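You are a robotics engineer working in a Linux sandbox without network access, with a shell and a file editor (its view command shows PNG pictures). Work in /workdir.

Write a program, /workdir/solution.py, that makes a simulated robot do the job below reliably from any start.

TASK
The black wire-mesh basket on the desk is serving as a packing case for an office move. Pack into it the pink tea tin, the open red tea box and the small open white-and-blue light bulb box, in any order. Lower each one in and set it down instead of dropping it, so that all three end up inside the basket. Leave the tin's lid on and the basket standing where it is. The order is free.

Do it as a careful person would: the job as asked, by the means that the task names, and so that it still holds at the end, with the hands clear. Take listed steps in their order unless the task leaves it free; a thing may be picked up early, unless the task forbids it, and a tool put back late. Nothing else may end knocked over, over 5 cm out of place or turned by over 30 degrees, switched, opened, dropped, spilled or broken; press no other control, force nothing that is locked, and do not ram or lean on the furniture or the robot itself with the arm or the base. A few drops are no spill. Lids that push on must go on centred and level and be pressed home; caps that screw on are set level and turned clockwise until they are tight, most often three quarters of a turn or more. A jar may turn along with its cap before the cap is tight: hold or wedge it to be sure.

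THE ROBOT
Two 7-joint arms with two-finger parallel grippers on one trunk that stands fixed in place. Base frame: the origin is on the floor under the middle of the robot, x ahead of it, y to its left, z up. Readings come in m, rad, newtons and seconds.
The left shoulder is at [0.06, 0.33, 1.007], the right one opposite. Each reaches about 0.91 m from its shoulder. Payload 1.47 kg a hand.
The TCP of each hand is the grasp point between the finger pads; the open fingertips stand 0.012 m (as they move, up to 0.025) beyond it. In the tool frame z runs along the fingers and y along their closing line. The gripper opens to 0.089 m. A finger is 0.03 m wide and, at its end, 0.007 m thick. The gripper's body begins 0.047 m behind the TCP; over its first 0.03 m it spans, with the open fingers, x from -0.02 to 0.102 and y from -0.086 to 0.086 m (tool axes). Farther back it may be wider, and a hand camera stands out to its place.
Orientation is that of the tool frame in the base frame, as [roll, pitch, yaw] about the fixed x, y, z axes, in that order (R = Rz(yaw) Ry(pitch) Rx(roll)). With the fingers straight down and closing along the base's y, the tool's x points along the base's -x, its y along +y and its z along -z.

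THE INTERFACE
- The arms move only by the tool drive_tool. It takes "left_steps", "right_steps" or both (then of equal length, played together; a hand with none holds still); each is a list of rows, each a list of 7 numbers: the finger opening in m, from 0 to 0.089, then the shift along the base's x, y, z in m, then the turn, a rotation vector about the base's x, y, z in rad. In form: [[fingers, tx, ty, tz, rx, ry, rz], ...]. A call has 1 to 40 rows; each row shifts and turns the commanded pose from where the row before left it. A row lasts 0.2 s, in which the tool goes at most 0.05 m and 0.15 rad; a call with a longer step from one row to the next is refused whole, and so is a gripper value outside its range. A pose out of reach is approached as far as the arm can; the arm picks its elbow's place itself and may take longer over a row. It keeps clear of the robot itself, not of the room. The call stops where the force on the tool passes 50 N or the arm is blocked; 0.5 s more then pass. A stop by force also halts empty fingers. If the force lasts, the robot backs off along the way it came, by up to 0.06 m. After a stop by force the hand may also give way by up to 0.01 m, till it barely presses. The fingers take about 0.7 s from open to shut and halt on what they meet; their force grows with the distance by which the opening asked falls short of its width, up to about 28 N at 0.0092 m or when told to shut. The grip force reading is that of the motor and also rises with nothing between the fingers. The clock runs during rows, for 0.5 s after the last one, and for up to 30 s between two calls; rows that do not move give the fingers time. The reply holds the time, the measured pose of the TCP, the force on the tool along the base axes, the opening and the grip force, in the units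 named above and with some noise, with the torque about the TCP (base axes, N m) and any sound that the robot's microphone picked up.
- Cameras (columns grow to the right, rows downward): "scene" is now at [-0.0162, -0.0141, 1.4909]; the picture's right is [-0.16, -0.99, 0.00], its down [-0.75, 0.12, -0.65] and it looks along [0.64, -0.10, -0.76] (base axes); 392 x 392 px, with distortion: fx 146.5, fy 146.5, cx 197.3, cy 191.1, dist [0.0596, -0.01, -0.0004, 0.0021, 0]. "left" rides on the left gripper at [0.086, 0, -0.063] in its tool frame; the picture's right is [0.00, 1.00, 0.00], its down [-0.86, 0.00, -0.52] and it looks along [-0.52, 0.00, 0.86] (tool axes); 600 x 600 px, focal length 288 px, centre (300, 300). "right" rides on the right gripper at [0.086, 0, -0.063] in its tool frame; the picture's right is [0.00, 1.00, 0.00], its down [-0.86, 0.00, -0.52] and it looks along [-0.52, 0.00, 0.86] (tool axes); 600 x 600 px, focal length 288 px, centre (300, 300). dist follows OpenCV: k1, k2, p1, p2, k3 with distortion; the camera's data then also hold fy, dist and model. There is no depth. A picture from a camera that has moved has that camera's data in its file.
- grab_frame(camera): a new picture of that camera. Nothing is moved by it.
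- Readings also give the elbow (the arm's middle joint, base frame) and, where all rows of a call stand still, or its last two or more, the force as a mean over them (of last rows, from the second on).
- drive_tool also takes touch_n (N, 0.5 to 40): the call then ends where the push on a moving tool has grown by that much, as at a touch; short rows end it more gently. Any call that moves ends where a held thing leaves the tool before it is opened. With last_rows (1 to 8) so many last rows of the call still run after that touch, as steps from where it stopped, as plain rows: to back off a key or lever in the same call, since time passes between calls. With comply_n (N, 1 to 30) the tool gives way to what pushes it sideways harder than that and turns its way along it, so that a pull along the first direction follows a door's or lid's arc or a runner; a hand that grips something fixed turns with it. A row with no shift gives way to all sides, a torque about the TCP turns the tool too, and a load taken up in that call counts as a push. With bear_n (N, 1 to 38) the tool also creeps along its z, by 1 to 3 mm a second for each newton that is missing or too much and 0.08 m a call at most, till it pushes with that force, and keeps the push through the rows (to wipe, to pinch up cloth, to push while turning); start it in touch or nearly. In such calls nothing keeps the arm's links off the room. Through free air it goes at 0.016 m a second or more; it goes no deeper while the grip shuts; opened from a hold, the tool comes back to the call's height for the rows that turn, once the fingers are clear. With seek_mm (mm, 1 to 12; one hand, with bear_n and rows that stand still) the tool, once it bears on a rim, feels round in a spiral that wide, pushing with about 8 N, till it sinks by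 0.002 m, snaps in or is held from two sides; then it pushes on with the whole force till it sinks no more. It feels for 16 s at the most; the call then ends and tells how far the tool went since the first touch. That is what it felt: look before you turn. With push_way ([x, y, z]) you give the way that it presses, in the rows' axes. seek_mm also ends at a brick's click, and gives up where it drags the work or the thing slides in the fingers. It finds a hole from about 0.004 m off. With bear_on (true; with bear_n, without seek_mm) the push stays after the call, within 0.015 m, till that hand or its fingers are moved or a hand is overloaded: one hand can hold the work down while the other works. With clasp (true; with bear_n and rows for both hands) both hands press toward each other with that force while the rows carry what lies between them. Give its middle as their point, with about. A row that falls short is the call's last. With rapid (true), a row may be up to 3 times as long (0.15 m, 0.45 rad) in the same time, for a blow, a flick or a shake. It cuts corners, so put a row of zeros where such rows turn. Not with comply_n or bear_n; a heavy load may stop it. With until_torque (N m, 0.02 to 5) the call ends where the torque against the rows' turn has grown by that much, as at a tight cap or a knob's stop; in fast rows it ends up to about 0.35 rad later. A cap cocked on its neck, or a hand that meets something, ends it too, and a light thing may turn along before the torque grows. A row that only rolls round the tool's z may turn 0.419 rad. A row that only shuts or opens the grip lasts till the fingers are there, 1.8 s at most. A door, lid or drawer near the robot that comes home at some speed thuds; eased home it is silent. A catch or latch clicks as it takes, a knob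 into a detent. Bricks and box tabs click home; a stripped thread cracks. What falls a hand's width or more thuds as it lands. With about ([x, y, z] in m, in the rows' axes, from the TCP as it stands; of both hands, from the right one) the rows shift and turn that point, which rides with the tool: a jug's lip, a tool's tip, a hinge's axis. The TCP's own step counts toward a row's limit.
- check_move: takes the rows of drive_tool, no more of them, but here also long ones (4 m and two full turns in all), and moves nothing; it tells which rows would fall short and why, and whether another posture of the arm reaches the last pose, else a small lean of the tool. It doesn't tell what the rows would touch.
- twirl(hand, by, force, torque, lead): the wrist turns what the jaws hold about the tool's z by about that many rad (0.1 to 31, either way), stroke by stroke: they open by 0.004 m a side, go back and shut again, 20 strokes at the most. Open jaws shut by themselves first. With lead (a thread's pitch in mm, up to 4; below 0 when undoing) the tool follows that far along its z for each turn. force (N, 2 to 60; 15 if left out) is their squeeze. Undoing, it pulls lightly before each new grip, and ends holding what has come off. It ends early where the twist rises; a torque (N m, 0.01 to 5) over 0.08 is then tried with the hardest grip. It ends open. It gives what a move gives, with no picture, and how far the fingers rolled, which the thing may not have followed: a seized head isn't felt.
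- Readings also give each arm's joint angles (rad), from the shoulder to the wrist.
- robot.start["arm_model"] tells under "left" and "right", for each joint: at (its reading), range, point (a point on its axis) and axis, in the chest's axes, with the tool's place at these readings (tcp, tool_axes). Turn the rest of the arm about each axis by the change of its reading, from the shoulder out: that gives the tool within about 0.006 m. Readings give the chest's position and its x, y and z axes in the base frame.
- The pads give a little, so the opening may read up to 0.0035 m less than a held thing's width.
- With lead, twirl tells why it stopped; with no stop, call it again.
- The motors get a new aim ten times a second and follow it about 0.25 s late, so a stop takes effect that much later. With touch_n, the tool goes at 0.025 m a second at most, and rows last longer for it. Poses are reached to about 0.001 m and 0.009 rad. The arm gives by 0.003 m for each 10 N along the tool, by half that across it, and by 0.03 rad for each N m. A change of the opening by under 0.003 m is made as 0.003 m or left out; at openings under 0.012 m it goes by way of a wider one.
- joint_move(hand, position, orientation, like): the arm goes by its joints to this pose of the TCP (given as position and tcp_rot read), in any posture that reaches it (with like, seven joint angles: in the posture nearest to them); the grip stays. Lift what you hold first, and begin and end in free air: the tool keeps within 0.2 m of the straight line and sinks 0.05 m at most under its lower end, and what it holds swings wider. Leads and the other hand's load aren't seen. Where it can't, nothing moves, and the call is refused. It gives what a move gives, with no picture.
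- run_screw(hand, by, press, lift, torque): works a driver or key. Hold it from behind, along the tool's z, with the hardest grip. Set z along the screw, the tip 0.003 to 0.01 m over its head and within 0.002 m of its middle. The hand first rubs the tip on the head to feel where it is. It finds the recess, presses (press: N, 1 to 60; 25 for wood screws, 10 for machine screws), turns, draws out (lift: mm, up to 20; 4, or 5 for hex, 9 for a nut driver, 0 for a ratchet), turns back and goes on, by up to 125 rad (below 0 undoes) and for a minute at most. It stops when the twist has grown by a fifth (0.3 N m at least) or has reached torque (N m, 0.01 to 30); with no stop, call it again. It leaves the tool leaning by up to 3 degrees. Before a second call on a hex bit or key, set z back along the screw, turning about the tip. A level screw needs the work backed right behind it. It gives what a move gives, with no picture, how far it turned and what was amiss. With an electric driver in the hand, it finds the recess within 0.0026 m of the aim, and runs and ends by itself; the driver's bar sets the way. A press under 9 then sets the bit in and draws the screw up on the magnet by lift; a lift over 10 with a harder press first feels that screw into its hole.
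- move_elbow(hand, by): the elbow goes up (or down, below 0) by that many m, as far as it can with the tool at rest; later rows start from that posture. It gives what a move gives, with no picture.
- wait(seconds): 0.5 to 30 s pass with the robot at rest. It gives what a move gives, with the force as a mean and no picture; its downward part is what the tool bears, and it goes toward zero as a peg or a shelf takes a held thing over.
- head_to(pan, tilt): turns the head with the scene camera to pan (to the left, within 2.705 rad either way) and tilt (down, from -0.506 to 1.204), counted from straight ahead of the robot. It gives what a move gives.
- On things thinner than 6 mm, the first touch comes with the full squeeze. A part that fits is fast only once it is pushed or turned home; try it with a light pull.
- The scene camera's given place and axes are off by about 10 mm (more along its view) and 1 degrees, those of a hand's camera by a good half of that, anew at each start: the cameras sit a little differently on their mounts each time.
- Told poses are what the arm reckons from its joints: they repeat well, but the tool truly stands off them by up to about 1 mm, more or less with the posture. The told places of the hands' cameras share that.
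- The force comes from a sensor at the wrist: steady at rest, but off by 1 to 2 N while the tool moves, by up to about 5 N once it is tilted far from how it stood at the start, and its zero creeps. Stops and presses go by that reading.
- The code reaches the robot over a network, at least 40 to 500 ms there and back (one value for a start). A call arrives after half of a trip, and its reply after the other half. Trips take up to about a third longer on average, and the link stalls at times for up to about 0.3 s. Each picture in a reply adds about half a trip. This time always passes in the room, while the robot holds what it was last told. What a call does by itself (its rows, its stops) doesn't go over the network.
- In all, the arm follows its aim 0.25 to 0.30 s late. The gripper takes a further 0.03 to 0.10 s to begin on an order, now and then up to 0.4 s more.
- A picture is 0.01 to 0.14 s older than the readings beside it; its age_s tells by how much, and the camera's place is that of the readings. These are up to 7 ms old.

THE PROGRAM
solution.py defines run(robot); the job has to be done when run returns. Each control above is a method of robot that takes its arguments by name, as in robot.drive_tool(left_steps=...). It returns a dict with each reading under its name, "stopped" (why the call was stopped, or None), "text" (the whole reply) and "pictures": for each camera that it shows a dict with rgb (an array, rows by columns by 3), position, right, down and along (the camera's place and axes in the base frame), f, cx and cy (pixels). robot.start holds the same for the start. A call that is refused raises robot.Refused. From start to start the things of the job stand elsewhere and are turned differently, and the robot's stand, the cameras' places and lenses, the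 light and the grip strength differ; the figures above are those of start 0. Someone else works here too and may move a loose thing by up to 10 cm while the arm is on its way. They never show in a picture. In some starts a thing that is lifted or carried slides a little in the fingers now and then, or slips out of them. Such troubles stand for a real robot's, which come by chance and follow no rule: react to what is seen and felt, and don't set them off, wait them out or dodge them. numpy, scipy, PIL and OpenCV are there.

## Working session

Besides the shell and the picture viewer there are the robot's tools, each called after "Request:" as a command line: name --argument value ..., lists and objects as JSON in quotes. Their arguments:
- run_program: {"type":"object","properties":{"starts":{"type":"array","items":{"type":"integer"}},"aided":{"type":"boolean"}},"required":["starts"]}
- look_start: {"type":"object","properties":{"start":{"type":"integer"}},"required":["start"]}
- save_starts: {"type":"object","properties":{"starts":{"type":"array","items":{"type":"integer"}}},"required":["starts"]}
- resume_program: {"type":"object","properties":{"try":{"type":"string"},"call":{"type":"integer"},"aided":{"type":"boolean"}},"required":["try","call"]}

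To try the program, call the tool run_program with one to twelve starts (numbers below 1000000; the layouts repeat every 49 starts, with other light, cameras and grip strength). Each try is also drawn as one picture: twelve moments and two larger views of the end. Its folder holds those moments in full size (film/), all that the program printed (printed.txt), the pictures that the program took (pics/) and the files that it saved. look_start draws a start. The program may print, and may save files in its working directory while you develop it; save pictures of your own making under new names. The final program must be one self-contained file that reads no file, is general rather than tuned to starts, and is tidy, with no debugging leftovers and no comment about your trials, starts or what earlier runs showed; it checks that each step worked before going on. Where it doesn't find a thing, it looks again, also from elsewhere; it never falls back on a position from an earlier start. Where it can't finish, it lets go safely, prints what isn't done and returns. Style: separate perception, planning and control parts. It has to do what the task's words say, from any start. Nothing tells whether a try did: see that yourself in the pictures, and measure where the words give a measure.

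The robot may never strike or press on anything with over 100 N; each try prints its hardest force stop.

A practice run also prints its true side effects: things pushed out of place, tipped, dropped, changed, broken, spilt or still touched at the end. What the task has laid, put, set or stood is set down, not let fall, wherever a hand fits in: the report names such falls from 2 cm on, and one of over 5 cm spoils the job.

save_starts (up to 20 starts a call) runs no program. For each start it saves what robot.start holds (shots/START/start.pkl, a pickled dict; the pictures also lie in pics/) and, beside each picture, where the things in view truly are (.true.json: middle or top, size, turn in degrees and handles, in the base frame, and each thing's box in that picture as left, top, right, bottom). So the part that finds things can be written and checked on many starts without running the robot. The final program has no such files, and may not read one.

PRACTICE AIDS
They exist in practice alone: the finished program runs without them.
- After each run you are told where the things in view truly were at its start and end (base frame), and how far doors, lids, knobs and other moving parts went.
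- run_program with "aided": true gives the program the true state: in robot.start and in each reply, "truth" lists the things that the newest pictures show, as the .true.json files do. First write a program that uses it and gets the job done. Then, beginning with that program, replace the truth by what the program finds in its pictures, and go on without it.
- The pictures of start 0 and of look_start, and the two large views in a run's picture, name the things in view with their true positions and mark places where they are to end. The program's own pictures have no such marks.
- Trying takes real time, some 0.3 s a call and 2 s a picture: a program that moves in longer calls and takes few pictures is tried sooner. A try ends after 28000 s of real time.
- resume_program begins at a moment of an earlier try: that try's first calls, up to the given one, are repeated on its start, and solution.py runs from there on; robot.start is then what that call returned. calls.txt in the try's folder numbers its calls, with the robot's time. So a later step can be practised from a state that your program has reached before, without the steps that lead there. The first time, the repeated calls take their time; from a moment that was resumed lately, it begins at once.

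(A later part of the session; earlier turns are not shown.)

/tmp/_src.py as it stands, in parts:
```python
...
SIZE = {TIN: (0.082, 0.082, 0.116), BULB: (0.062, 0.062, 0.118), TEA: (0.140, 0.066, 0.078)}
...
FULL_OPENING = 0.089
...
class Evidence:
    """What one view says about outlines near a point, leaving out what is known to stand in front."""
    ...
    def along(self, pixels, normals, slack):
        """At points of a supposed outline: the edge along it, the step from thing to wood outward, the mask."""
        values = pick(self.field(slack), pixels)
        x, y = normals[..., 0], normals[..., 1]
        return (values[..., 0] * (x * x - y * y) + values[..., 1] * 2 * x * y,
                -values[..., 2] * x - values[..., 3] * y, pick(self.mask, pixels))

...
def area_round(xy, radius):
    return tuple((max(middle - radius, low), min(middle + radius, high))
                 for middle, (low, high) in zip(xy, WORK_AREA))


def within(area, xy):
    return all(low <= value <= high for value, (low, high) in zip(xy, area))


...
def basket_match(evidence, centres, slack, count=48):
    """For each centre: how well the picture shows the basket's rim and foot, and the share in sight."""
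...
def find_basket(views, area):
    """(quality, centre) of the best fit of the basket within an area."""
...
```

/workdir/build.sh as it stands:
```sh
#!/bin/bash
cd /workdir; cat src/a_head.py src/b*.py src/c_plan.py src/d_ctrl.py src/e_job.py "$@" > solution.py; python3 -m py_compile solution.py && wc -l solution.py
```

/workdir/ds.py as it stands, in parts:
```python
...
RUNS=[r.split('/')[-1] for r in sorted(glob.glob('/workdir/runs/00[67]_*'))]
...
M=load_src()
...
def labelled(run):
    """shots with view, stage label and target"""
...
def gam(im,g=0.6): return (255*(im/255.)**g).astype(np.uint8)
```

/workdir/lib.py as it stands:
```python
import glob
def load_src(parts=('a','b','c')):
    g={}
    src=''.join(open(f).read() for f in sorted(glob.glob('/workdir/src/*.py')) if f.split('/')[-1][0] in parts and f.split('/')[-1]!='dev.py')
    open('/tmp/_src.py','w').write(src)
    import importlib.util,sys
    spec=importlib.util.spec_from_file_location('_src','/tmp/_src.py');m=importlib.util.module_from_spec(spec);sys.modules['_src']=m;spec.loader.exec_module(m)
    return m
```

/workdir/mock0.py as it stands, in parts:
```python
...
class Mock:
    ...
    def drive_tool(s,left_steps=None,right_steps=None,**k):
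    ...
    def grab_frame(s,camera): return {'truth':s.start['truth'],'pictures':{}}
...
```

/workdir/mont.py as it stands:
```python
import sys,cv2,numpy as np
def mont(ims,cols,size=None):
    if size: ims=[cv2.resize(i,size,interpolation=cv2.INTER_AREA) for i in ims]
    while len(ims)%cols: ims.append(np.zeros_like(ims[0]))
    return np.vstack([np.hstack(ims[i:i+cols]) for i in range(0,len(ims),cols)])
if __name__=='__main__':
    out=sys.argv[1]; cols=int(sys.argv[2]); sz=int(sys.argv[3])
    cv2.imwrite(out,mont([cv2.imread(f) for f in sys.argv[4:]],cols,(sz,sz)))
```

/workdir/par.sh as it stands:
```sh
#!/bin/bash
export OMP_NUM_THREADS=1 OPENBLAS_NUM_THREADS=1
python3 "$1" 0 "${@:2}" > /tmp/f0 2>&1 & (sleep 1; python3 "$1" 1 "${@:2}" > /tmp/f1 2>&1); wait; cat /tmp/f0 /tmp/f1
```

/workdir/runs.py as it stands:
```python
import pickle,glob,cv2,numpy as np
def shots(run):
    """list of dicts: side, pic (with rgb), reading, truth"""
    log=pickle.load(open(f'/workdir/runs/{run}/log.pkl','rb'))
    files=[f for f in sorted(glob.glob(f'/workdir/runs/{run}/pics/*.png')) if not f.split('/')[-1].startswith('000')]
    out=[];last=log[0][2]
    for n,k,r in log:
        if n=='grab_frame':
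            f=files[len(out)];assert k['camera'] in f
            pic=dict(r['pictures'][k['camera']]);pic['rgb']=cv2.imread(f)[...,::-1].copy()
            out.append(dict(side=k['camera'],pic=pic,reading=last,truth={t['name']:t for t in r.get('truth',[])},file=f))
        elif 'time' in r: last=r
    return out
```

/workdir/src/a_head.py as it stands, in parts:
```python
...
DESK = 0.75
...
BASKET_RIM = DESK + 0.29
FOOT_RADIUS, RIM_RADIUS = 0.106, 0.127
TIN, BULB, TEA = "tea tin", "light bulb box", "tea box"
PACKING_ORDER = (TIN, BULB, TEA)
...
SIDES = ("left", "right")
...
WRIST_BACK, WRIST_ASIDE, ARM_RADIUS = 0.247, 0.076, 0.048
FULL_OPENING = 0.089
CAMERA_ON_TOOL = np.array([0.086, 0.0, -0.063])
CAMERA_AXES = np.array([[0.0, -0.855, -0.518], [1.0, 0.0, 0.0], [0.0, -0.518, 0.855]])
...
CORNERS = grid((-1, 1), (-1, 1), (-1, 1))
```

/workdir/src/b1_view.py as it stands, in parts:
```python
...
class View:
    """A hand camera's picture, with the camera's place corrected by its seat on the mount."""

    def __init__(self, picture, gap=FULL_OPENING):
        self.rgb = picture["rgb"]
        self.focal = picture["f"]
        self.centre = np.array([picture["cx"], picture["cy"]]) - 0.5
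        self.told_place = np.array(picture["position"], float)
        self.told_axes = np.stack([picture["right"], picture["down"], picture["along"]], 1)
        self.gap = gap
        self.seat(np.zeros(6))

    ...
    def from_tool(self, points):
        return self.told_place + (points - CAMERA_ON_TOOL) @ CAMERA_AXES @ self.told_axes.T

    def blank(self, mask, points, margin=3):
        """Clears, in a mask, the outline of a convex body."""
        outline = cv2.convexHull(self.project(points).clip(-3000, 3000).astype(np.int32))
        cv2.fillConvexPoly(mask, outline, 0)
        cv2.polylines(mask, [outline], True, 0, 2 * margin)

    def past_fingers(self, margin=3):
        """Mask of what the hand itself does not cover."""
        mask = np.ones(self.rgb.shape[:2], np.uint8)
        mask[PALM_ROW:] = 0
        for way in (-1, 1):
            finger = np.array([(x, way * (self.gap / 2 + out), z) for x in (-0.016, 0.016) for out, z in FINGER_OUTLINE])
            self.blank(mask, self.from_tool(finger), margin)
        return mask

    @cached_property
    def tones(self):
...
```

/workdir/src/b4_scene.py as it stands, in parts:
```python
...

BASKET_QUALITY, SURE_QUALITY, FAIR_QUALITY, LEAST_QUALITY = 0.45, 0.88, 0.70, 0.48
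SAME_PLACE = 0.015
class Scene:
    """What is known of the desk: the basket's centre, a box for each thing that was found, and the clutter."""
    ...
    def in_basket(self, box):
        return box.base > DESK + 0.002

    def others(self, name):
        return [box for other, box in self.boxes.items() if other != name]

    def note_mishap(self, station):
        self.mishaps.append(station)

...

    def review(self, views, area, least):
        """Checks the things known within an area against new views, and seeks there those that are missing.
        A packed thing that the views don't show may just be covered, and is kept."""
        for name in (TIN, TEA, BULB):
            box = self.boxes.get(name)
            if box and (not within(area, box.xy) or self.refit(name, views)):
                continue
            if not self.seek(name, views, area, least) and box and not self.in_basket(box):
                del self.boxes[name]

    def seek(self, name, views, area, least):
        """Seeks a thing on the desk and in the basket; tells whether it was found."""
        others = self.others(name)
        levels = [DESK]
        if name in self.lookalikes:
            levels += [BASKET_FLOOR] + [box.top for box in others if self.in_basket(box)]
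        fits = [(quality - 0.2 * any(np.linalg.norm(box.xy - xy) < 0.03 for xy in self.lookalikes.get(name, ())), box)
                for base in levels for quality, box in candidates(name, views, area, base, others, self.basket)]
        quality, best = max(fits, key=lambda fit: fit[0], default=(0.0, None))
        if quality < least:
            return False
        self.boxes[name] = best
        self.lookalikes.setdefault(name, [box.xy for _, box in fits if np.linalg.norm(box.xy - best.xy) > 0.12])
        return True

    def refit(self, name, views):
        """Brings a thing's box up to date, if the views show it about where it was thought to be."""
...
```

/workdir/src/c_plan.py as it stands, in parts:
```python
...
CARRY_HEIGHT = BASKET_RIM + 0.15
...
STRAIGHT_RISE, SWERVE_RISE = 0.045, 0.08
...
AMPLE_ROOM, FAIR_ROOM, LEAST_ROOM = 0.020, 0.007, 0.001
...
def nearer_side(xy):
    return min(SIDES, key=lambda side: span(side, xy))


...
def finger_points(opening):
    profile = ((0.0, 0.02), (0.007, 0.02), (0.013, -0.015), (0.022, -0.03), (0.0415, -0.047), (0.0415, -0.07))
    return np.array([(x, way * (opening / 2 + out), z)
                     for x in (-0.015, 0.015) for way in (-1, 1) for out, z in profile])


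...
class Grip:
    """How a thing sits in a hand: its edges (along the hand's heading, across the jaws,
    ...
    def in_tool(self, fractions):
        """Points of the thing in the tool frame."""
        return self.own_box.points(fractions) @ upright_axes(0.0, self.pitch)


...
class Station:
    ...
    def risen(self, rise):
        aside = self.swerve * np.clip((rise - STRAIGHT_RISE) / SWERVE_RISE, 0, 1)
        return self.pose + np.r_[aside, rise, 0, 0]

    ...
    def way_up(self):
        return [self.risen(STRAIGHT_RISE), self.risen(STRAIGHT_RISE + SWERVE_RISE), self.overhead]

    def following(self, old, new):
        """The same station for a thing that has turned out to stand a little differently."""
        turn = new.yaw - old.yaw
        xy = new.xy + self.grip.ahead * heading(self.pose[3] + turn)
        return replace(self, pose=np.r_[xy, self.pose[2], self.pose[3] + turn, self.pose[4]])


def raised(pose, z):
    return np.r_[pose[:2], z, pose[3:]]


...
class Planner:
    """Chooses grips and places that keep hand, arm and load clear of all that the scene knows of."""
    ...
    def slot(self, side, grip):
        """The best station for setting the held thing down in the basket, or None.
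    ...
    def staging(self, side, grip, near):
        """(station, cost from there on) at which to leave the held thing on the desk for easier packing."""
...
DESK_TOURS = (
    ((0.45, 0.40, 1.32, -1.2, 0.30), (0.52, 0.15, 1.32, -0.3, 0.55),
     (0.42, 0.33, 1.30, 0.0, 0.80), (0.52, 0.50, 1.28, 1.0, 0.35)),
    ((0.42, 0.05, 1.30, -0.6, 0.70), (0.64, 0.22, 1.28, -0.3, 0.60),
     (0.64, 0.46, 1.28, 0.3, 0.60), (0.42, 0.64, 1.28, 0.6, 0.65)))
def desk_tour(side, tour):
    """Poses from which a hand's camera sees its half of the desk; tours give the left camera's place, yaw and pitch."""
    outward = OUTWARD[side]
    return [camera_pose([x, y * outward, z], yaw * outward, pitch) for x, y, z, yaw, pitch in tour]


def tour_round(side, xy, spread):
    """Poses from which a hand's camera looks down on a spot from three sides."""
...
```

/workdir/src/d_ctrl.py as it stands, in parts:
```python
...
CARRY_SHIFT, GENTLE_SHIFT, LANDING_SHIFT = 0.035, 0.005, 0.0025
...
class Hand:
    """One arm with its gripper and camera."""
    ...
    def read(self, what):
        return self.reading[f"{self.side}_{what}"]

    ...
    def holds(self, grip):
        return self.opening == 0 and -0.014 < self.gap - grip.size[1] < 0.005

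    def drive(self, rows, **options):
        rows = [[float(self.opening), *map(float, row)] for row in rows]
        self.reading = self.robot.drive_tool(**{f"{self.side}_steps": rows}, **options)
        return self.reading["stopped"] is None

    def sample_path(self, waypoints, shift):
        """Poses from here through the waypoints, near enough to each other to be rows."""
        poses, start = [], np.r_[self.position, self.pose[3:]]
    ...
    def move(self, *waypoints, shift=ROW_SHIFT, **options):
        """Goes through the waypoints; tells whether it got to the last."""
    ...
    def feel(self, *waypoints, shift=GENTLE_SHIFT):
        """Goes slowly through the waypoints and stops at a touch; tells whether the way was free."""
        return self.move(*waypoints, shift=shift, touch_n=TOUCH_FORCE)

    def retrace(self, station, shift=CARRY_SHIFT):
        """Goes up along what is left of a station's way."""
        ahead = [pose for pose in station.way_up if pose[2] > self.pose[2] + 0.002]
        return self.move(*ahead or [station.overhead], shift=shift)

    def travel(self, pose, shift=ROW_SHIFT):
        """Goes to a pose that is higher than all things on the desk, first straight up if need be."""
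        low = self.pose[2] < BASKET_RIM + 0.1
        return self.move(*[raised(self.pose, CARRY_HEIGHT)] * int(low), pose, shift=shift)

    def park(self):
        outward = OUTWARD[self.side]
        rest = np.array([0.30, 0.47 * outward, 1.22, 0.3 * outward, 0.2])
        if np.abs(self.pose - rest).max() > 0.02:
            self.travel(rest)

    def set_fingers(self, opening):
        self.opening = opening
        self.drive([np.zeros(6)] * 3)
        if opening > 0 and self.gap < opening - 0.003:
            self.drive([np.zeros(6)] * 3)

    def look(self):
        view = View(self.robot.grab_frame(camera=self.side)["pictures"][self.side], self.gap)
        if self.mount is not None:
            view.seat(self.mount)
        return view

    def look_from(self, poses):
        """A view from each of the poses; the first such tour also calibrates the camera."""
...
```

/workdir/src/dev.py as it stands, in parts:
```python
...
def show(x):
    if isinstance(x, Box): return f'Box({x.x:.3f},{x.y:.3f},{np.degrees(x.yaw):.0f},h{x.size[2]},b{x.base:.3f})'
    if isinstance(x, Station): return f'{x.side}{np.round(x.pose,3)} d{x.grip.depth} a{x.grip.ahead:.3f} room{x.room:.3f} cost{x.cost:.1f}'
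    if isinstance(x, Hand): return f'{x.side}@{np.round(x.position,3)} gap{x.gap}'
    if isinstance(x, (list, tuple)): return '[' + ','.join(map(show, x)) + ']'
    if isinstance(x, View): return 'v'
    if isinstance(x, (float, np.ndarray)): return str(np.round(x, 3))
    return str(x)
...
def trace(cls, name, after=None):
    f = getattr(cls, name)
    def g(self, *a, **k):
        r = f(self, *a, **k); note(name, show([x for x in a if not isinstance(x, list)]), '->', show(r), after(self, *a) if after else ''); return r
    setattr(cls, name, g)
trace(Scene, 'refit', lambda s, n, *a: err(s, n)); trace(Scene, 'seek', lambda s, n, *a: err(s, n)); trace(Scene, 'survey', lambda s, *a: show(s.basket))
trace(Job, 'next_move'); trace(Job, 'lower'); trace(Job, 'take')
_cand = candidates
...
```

```bash
cd /workdir && python3 - <<'EOF'
p='/workdir/src/b1_view.py';s=open(p).read()
s=s.replace('''    def __init__(self, picture, gap=FULL_OPENING):''','''    def __init__(self, picture, gap=FULL_OPENING, load=None):''')
s=s.replace("        self.gap = gap\n","        self.gap, self.load = gap, load\n")
s=s.replace('''        """Mask of what the hand itself does not cover."""''','''        """Mask of what neither the hand nor its load (corners in the tool frame) covers."""''')
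s=s.replace('''            self.blank(mask, self.from_tool(finger), margin)
''','''            self.blank(mask, self.from_tool(finger), margin)
        if self.load is not None:
            self.blank(mask, self.from_tool(self.load), 4 * margin)
''')
open(p,'w').write(s)
EOF
cat > tover.py <<'EOF'
from ds import *
import time,sys
rng=np.random.default_rng(0);ims=[]
for r in RUNS[int(sys.argv[1])::2]:
    S=labelled(r);bk=np.array([s for s in S if 'waste paper basket' in s['truth']][0]['truth']['waste paper basket']['centre'][:2])
    for s in S[8:]:
        if s['stage']!='held' or s['tcp'][2]<1.15 or np.linalg.norm(s['tcp'][:2]-bk)>0.08: continue
        n=s['target'];v=s['view'];v.load=M.Grip(M.SIZE[n],0.,0.01,0.014 if n!=M.TEA else 0.02).in_tool(M.CORNERS)
        out=f'{r} {n[-6:]} '
        for off in ((0,0),rng.uniform(-.07,.07,2)):
            t=time.time();q,c=M.find_basket([v],M.area_round(bk+off,0.11));out+=f' q{q:.2f} err{np.round((c-bk)*1000)}'
        ev=M.Evidence(v,np.r_[bk,0.95]);m,si=M.basket_match(ev,bk[None],0.001,96)
        print(out,'sight',si.round(2),round(time.time()-t,2))
        im=gam(v.rgb).copy();im[v.past_fingers()==0]//=2;ims.append(im[...,::-1])
cv2.imwrite(f'viz/over{sys.argv[1]}.png',mont(ims[:12],4,(300,300)))
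EOF
./par.sh tover.py
```

```text
006_start1 ea tin  q0.71 err[-1. -2.] q0.71 err[-2. -2.] sight [0.6] 0.1
006_start1 lb box  q0.71 err[ 1. -0.] q0.71 err[ 1. -0.] sight [0.7] 0.13
006_start1 ea box  q0.67 err[-1. -2.] q0.67 err[-1. -2.] sight [0.48] 0.11
006_start2 ea tin  q0.75 err[-0.  1.] q0.74 err[-0.  1.] sight [0.58] 0.11
006_start2 lb box  q0.77 err[0. 0.] q0.77 err[-0. -0.] sight [0.63] 0.1
006_start2 ea box  q0.69 err[-0.  1.] q0.69 err[-1.  1.] sight [0.46] 0.11
006_start3 ea tin  q0.72 err[1. 1.] q0.72 err[1. 1.] sight [0.57] 0.11
006_start3 lb box  q0.79 err[0. 0.] q0.79 err[0. 0.] sight [0.73] 0.11
006_start3 ea box  q0.56 err[1. 1.] q0.56 err[1. 0.] sight [0.27] 0.1
007_start11 ea tin  q0.70 err[-0.  3.] q0.70 err[-1.  3.] sight [0.69] 0.11
007_start11 lb box  q0.72 err[ 0. -0.] q0.72 err[ 0. -1.] sight [0.64] 0.1
007_start11 ea box  q0.67 err[-0.  3.] q0.67 err[-1.  3.] sight [0.55] 0.12
007_start13 ea tin  q0.69 err[1. 1.] q0.69 err[0. 1.] sight [0.64] 0.1
007_start13 lb box  q0.75 err[ 1. -0.] q0.75 err[ 1. -1.] sight [0.68] 0.1
007_start13 ea box  q0.67 err[1. 2.] q0.67 err[0. 2.] sight [0.52] 0.1
007_start15 ea tin  q0.73 err[-1. -0.] q0.73 err[-1. -1.] sight [0.68] 0.12
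007_start15 lb box  q0.74 err[-0.  0.] q0.74 err[-1.  1.] sight [0.76] 0.12
007_start15 ea box  q0.69 err[-0. -0.] q0.69 err[-0. -1.] sight [0.54] 0.12
007_start39 ea tin  q0.76 err[0. 2.] q0.76 err[0. 2.] sight [0.61] 0.1
007_start39 lb box  q0.69 err[ 0. -1.] q0.68 err[-0. -1.] sight [0.55] 0.1
007_start39 ea box  q0.69 err[0. 2.] q0.69 err[0. 2.] sight [0.5] 0.1
007_start6 lb box  q0.75 err[0. 1.] q0.75 err[0. 1.] sight [0.75] 0.1
007_start8 ea tin  q0.73 err[ 1. -2.] q0.72 err[ 0. -2.] sight [0.69] 0.11
007_start8 lb box  q0.71 err[-0.  1.] q0.72 err[-1.  1.] sight [0.7] 0.11
007_start8 ea box  q0.69 err[ 1. -2.] q0.69 err[ 1. -2.] sight [0.58] 0.11
006_start10 ea tin  q0.72 err[ 0. -1.] q0.72 err[ 0. -1.] sight [0.65] 0.11
006_start10 ea box  q0.24 err[  70. -101.] q0.48 err[-0. -1.] sight [0.2] 0.12
006_start26 ea tin  q0.69 err[-1.  1.] q0.69 err[-1.  1.] sight [0.65] 0.13
006_start26 lb box  q0.70 err[ 2. -0.] q0.70 err[ 1. -0.] sight [0.74] 0.16
006_start26 ea box  q0.66 err[-1.  1.] q0.66 err[-1.  0.] sight [0.54] 0.12
006_start4 ea tin  q0.74 err[0. 1.] q0.74 err[0. 0.] sight [0.62] 0.11
006_start4 lb box  q0.74 err[1. 1.] q0.74 err[1. 0.] sight [0.74] 0.12
006_start4 ea box  q0.67 err[1. 1.] q0.67 err[1. 1.] sight [0.5] 0.12
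007_start12 lb box  q0.75 err[ 1. -1.] q0.75 err[ 1. -1.] sight [0.69] 0.1
007_start12 ea box  q0.70 err[ 1. -0.] q0.70 err[ 0. -0.] sight [0.51] 0.1
007_start14 ea tin  q0.73 err[-0. -2.] q0.73 err[-1. -2.] sight [0.65] 0.11
007_start14 ea box  q0.68 err[-1. -1.] q0.69 err[-1. -2.] sight [0.53] 0.1
007_start35 ea tin  q0.70 err[ 0. -0.] q0.70 err[ 0. -0.] sight [0.59] 0.11
007_start35 lb box  q0.67 err[0. 1.] q0.67 err[0. 0.] sight [0.5] 0.11
007_start35 ea box  q0.65 err[ 0. -0.] q0.65 err[-0. -0.] sight [0.49] 0.1
007_start5 ea tin  q0.72 err[3. 1.] q0.72 err[2. 1.] sight [0.57] 0.12
007_start5 lb box  q0.77 err[-0. -2.] q0.77 err[-1. -1.] sight [0.72] 0.13
007_start5 ea box  q0.63 err[3. 2.] q0.63 err[3. 1.] sight [0.32] 0.12
007_start7 ea tin  q0.74 err[ 1. -1.] q0.74 err[ 1. -1.] sight [0.59] 0.12
007_start7 lb box  q0.74 err[ 0. -0.] q0.74 err[-0. -0.] sight [0.72] 0.11
007_start7 ea box  q0.15 err[-0.  0.] q0.22 err[118. -14.] sight [0.05] 0.1
007_start9 ea tin  q0.74 err[-1. -0.] q0.74 err[-1. -0.] sight [0.64] 0.11
007_start9 lb box  q0.77 err[ 0. -0.] q0.77 err[0. 0.] sight [0.76] 0.11
007_start9 ea box  q0.66 err[-0.  0.] q0.66 err[-1.  1.] sight [0.4] 0.12
```

View /workdir/viz/over0.png

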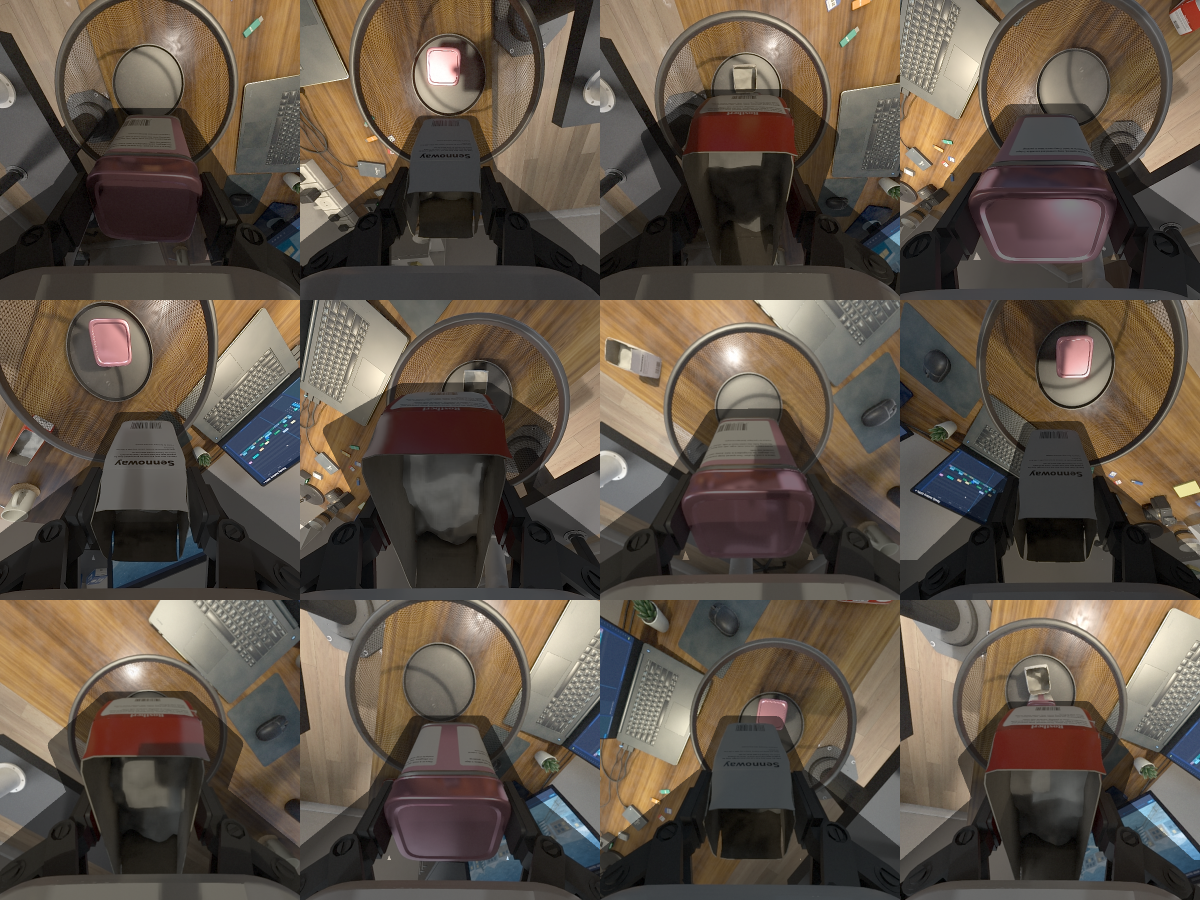

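```bash
cd /workdir && python3 - <<'EOF'
p='/workdir/src/b4_scene.py';s=open(p).read()
s=s.replace("BASKET_QUALITY, SURE_QUALITY, FAIR_QUALITY, LEAST_QUALITY = 0.45, 0.88, 0.70, 0.48","SURE_QUALITY, FAIR_QUALITY, BASKET_QUALITY, LEAST_QUALITY = 0.88, 0.70, 0.55, 0.48")
a=s.index("    def review(");b=s.index("    def seek(")
s=s[:a]+'''    def follow_basket(self, views):
        """Tells whether the views show the basket elsewhere; if so, its contents are taken to have gone along."""
        quality, centre = find_basket(views, area_round(self.basket, 0.11))
        shift = centre - self.basket
        if quality < BASKET_QUALITY or np.linalg.norm(shift) < 0.006:
            return False
        self.basket = centre
        for name, box in self.boxes.items():
            if self.in_basket(box):
                self.boxes[name] = replace(box, x=box.x + shift[0], y=box.y + shift[1])
        return True

    def review(self, views, area, least):
        """Checks the things known within an area against new views, and seeks there those that are missing.
        A packed thing that the views don't show may just be covered, and is kept."""
        for name in (TIN, TEA, BULB):
            box = self.boxes.get(name)
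            if box and (not within(area, box.xy) or self.refit(name, views)):
                continue
            if box and self.in_basket(box):
                self.seek(name, views, area_round(self.basket, FOOT_RADIUS), least)
            elif not self.seek(name, views, area, least):
                self.boxes.pop(name, None)

'''+s[b:]
open(p,'w').write(s)

p='/workdir/src/d_ctrl.py';s=open(p).read()
s=s.replace('''        self.reading = self.robot.drive_tool(**{f"{self.side}_steps": rows}, **options)
''','''        try:
            self.reading = self.robot.drive_tool(**{f"{self.side}_steps": rows}, **options)
        except self.robot.Refused:
            return False
''')
s=s.replace('''    def look(self):
        view = View(self.robot.grab_frame(camera=self.side)["pictures"][self.side], self.gap)''','''    def look(self, load=None):
        view = View(self.robot.grab_frame(camera=self.side)["pictures"][self.side], self.gap, load)''')
open(p,'w').write(s)
EOF
cat > src/e_job.py <<'EOF'


# =============================================================================
# The job
# =============================================================================

TRIES_PER_THING, CHOOSY_TRIES = 8, 4
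HOVER, JUST_ABOVE = 0.11, 0.035
LONGEST_SLIDE, OVERTRAVEL = 0.045, 0.014


class Setback(Exception):
    """A step did not work out and the hand is empty; the job looks round a spot and carries on."""

    def __init__(self, what, spot):
        super().__init__(what)
        self.spot = spot[:2]


class Job:
    """Packs the things one by one, with one arm at work at a time."""

    def __init__(self, robot):
        self.hands = {side: Hand(robot, side) for side in SIDES}
        self.scene = Scene()
        self.set_in = set()
        self.tries = dict.fromkeys(PACKING_ORDER, 0)

    def call(self, side):
        """The hand of that side, with the other one out of its way."""
        for other in set(SIDES) - {side}:
            self.hands[other].park()
        return self.hands[side]

    def survey(self):
        """Looks over the whole desk, and again from elsewhere if anything is missing."""
        views = []
        for tour, least in zip(DESK_TOURS, (SURE_QUALITY, FAIR_QUALITY)):
            for side in ("right", "left"):
                views += self.call(side).look_from(desk_tour(side, tour))
            self.scene.survey(views, least)
            if len(self.scene.boxes) == len(SIZE):
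                break

    def look_again(self, name, spot):
        """Looks round a spot, and into the basket if that is near; then, if need be, over the whole desk."""
        scene = self.scene
        from_basket = np.linalg.norm(spot - scene.basket)
        views = []
        for xy, spread in [(spot, 0.14)] + [(scene.basket, 0.06)] * int(from_basket < 0.2):
            views += self.call(nearer_side(xy)).look_from(tour_round(nearer_side(xy), xy, spread))
        scene.follow_basket(views)
        scene.review(views, area_round(spot, 0.25), FAIR_QUALITY)
        if name not in scene.boxes:
            self.survey()

    def give_up(self, hand, station, what):
        """Draws the empty hand up from a station that proved bad."""
        self.scene.note_mishap(station)
        hand.retrace(station)
        raise Setback(what, station.pose)

    def reach_round(self, hand, name, grasp):
        """Brings the open hand down round a thing, correcting its aim from pictures on the way."""
        hand.opening = grasp.opening
        if not (hand.travel(grasp.overhead) and hand.move(grasp.risen(grasp.grip.depth + HOVER), shift=CARRY_SHIFT)):
            self.give_up(hand, grasp, f"the hand did not get to the {name}")
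        for rises in ((grasp.grip.depth + JUST_ABOVE,), (STRAIGHT_RISE, 0.0), ()):
            expected = self.scene.boxes[name]
            if not self.scene.refit(name, [hand.look()]):
                self.give_up(hand, grasp, f"the {name} is not where it was")
            if rises:
                grasp = grasp.following(expected, self.scene.boxes[name])
                if not hand.feel(*map(grasp.risen, rises)):
                    self.give_up(hand, grasp, f"the hand met something on its way round the {name}")
        return grasp

    def take(self, hand, name, grasp):
        """Grips a thing and lifts it above the basket's rim."""
        hand.set_fingers(0.0)
        if not hand.holds(grasp.grip):
            hand.set_fingers(grasp.opening)
            self.give_up(hand, grasp, f"the fingers did not close properly on the {name}")
        hand.retrace(grasp)
        self.check_hold(hand, name, grasp)

    def check_hold(self, hand, name, station):
        if not hand.holds(station.grip):
            del self.scene.boxes[name]
            hand.set_fingers(station.opening)
            hand.travel(raised(hand.pose, CARRY_HEIGHT))
            raise Setback(f"the {name} slipped out of the fingers", hand.position)

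    def lower(self, hand, name, station, choosy):
        """Carries the held thing to a station and feels its way down. Returns the station as it
        turned out; or None, with the thing held up again, if it didn't come to rest about there."""
        arrived = hand.travel(station.overhead, CARRY_SHIFT)
        self.check_hold(hand, name, station)
        if self.scene.in_basket(station.box) and self.scene.follow_basket([hand.look(station.grip.in_tool(CORNERS))]):
            return None
        if arrived:
            lowest = min(station.pose[2] - OVERTRAVEL, deepest_in_basket(station.grip))
            touched = (not hand.feel(*station.way_up[1::-1], station.risen(0.02))
                       or not hand.feel(raised(station.pose, lowest), shift=LANDING_SHIFT))
            self.check_hold(hand, name, station)
            landed = station.landed_at(hand.pose)
            if touched and (landed.box.base < station.box.base + 0.01 or not choosy and landed.box.top < BASKET_RIM):
                return landed
        self.scene.note_mishap(station)
        hand.retrace(station)
        self.check_hold(hand, name, station)
        return None

    def let_go(self, hand, name, station):
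        """Frees the thing, draws the hand up and checks that the thing stands where it was put."""
        self.scene.boxes[name] = station.box
        hand.set_fingers(station.opening)
        hand.move(station.risen(STRAIGHT_RISE), shift=CARRY_SHIFT / 3)
        hand.move(station.risen(station.grip.depth + HOVER), shift=CARRY_SHIFT)
        views = [hand.look()]
        hand.retrace(station)
        if not self.scene.refit(name, views + [hand.look()]):
            raise Setback(f"the {name} does not stand as it was put", station.pose)

    def put_back(self, hand, name, grasp):
        landed = self.lower(hand, name, grasp, choosy=False)
        if not landed:
            hand.feel(raised(hand.pose, DESK))
        self.let_go(hand, name, landed or grasp.landed_at(hand.pose))

    def transfer(self, name, grasp, into_basket):
        """Moves a thing into the basket or to a handier spot; failing that, puts it back."""
        hand = self.call(grasp.side)
        grasp = self.reach_round(hand, name, grasp)
        self.take(hand, name, grasp)
        for _ in range(3):
            planner = Planner(self.scene, name)
            station = (planner.slot(hand.side, grasp.grip) if into_basket
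                       else planner.staging(hand.side, grasp.grip, grasp.pose[:2])[0])
            landed = station and self.lower(hand, name, station, self.tries[name] <= CHOOSY_TRIES or not into_basket)
            if landed:
                if into_basket:
                    self.set_in.add(name)
                self.let_go(hand, name, landed)
                return
        self.put_back(hand, name, grasp)
        raise Setback(f"the way down was not free for the {name}", self.scene.basket)

    def is_packed(self, name):
        return name in self.scene.boxes and self.scene.in_basket(self.scene.boxes[name])

    def next_move(self):
        """(name, grasp, whether into the basket) of the first thing that can be moved on, or None.
        Things that stand tall go first, to be the base for the others."""
        boxes = self.scene.boxes
        waiting = [name for name in PACKING_ORDER if name in boxes and self.tries[name] < TRIES_PER_THING
                   and not (name in self.set_in and self.is_packed(name))]
        for name in sorted(waiting, key=lambda name: (name == TEA, boxes[name].size != SIZE[name])):
            grasp, into_basket = Planner(self.scene, name).next_move(boxes[name])
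            if grasp:
                return name, grasp, into_basket
        return None

    def pack(self):
        self.survey()
        while move := self.next_move():
            name = move[0]
            self.tries[name] += 1
            try:
                self.transfer(*move)
            except Setback as setback:
                print(f"Looking again: {setback}.")
                self.look_again(name, setback.spot)

    def finish(self):
        for hand in self.hands.values():
            hand.park()
        for name in PACKING_ORDER:
            if not self.is_packed(name):
                print(f"Not done: the {name} is not seen in the basket.")


def run(robot):
    job = Job(robot)
    job.pack()
    job.finish()
EOF
python3 - <<'EOF'
p='/workdir/src/e_job.py';s=open(p).read()
s=s.replace("LONGEST_SLIDE, OVERTRAVEL = 0.045, 0.014","OVERTRAVEL = 0.014")
open(p,'w').write(s)
p='/workdir/src/c_plan.py';s=open(p).read()
s=s.replace('''

def raised(pose, z):''','''
    def landed_at(self, pose):
        """The same station after a touch-down at a pose; a small rise means that the thing slid in the fingers."""
        rise = pose[2] - self.pose[2]
        slide = rise if -0.01 < rise < self.grip.depth + FINGERTIP else 0.0
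        return replace(self, pose=pose, grip=replace(self.grip, depth=self.grip.depth - slide))


def deepest_in_basket(grip):
    """The lowest height of the TCP at which the wrist still clears the rim."""
    return BASKET_RIM + ARM_RADIUS + FAIR_ROOM - WRIST_BACK * np.cos(grip.pitch)


def raised(pose, z):''',1)
s=s.replace("profile = ((0.0, 0.02), (0.007, 0.02),","profile = ((0.0, FINGERTIP), (0.007, FINGERTIP),")
open(p,'w').write(s)
p='/workdir/src/a_head.py';s=open(p).read()
s=s.replace("FULL_OPENING = 0.089\n","FULL_OPENING, FINGERTIP = 0.089, 0.02\n")
open(p,'w').write(s)
p='/workdir/src/dev.py';s=open(p).read()
s=s.replace("trace(Job, 'next_move');","trace(Scene, 'follow_basket', lambda s, *a: show(s.basket)); trace(Job, 'next_move');")
open(p,'w').write(s)
EOF
./build.sh src/dev.py
```

```text
1373 solution.py
```

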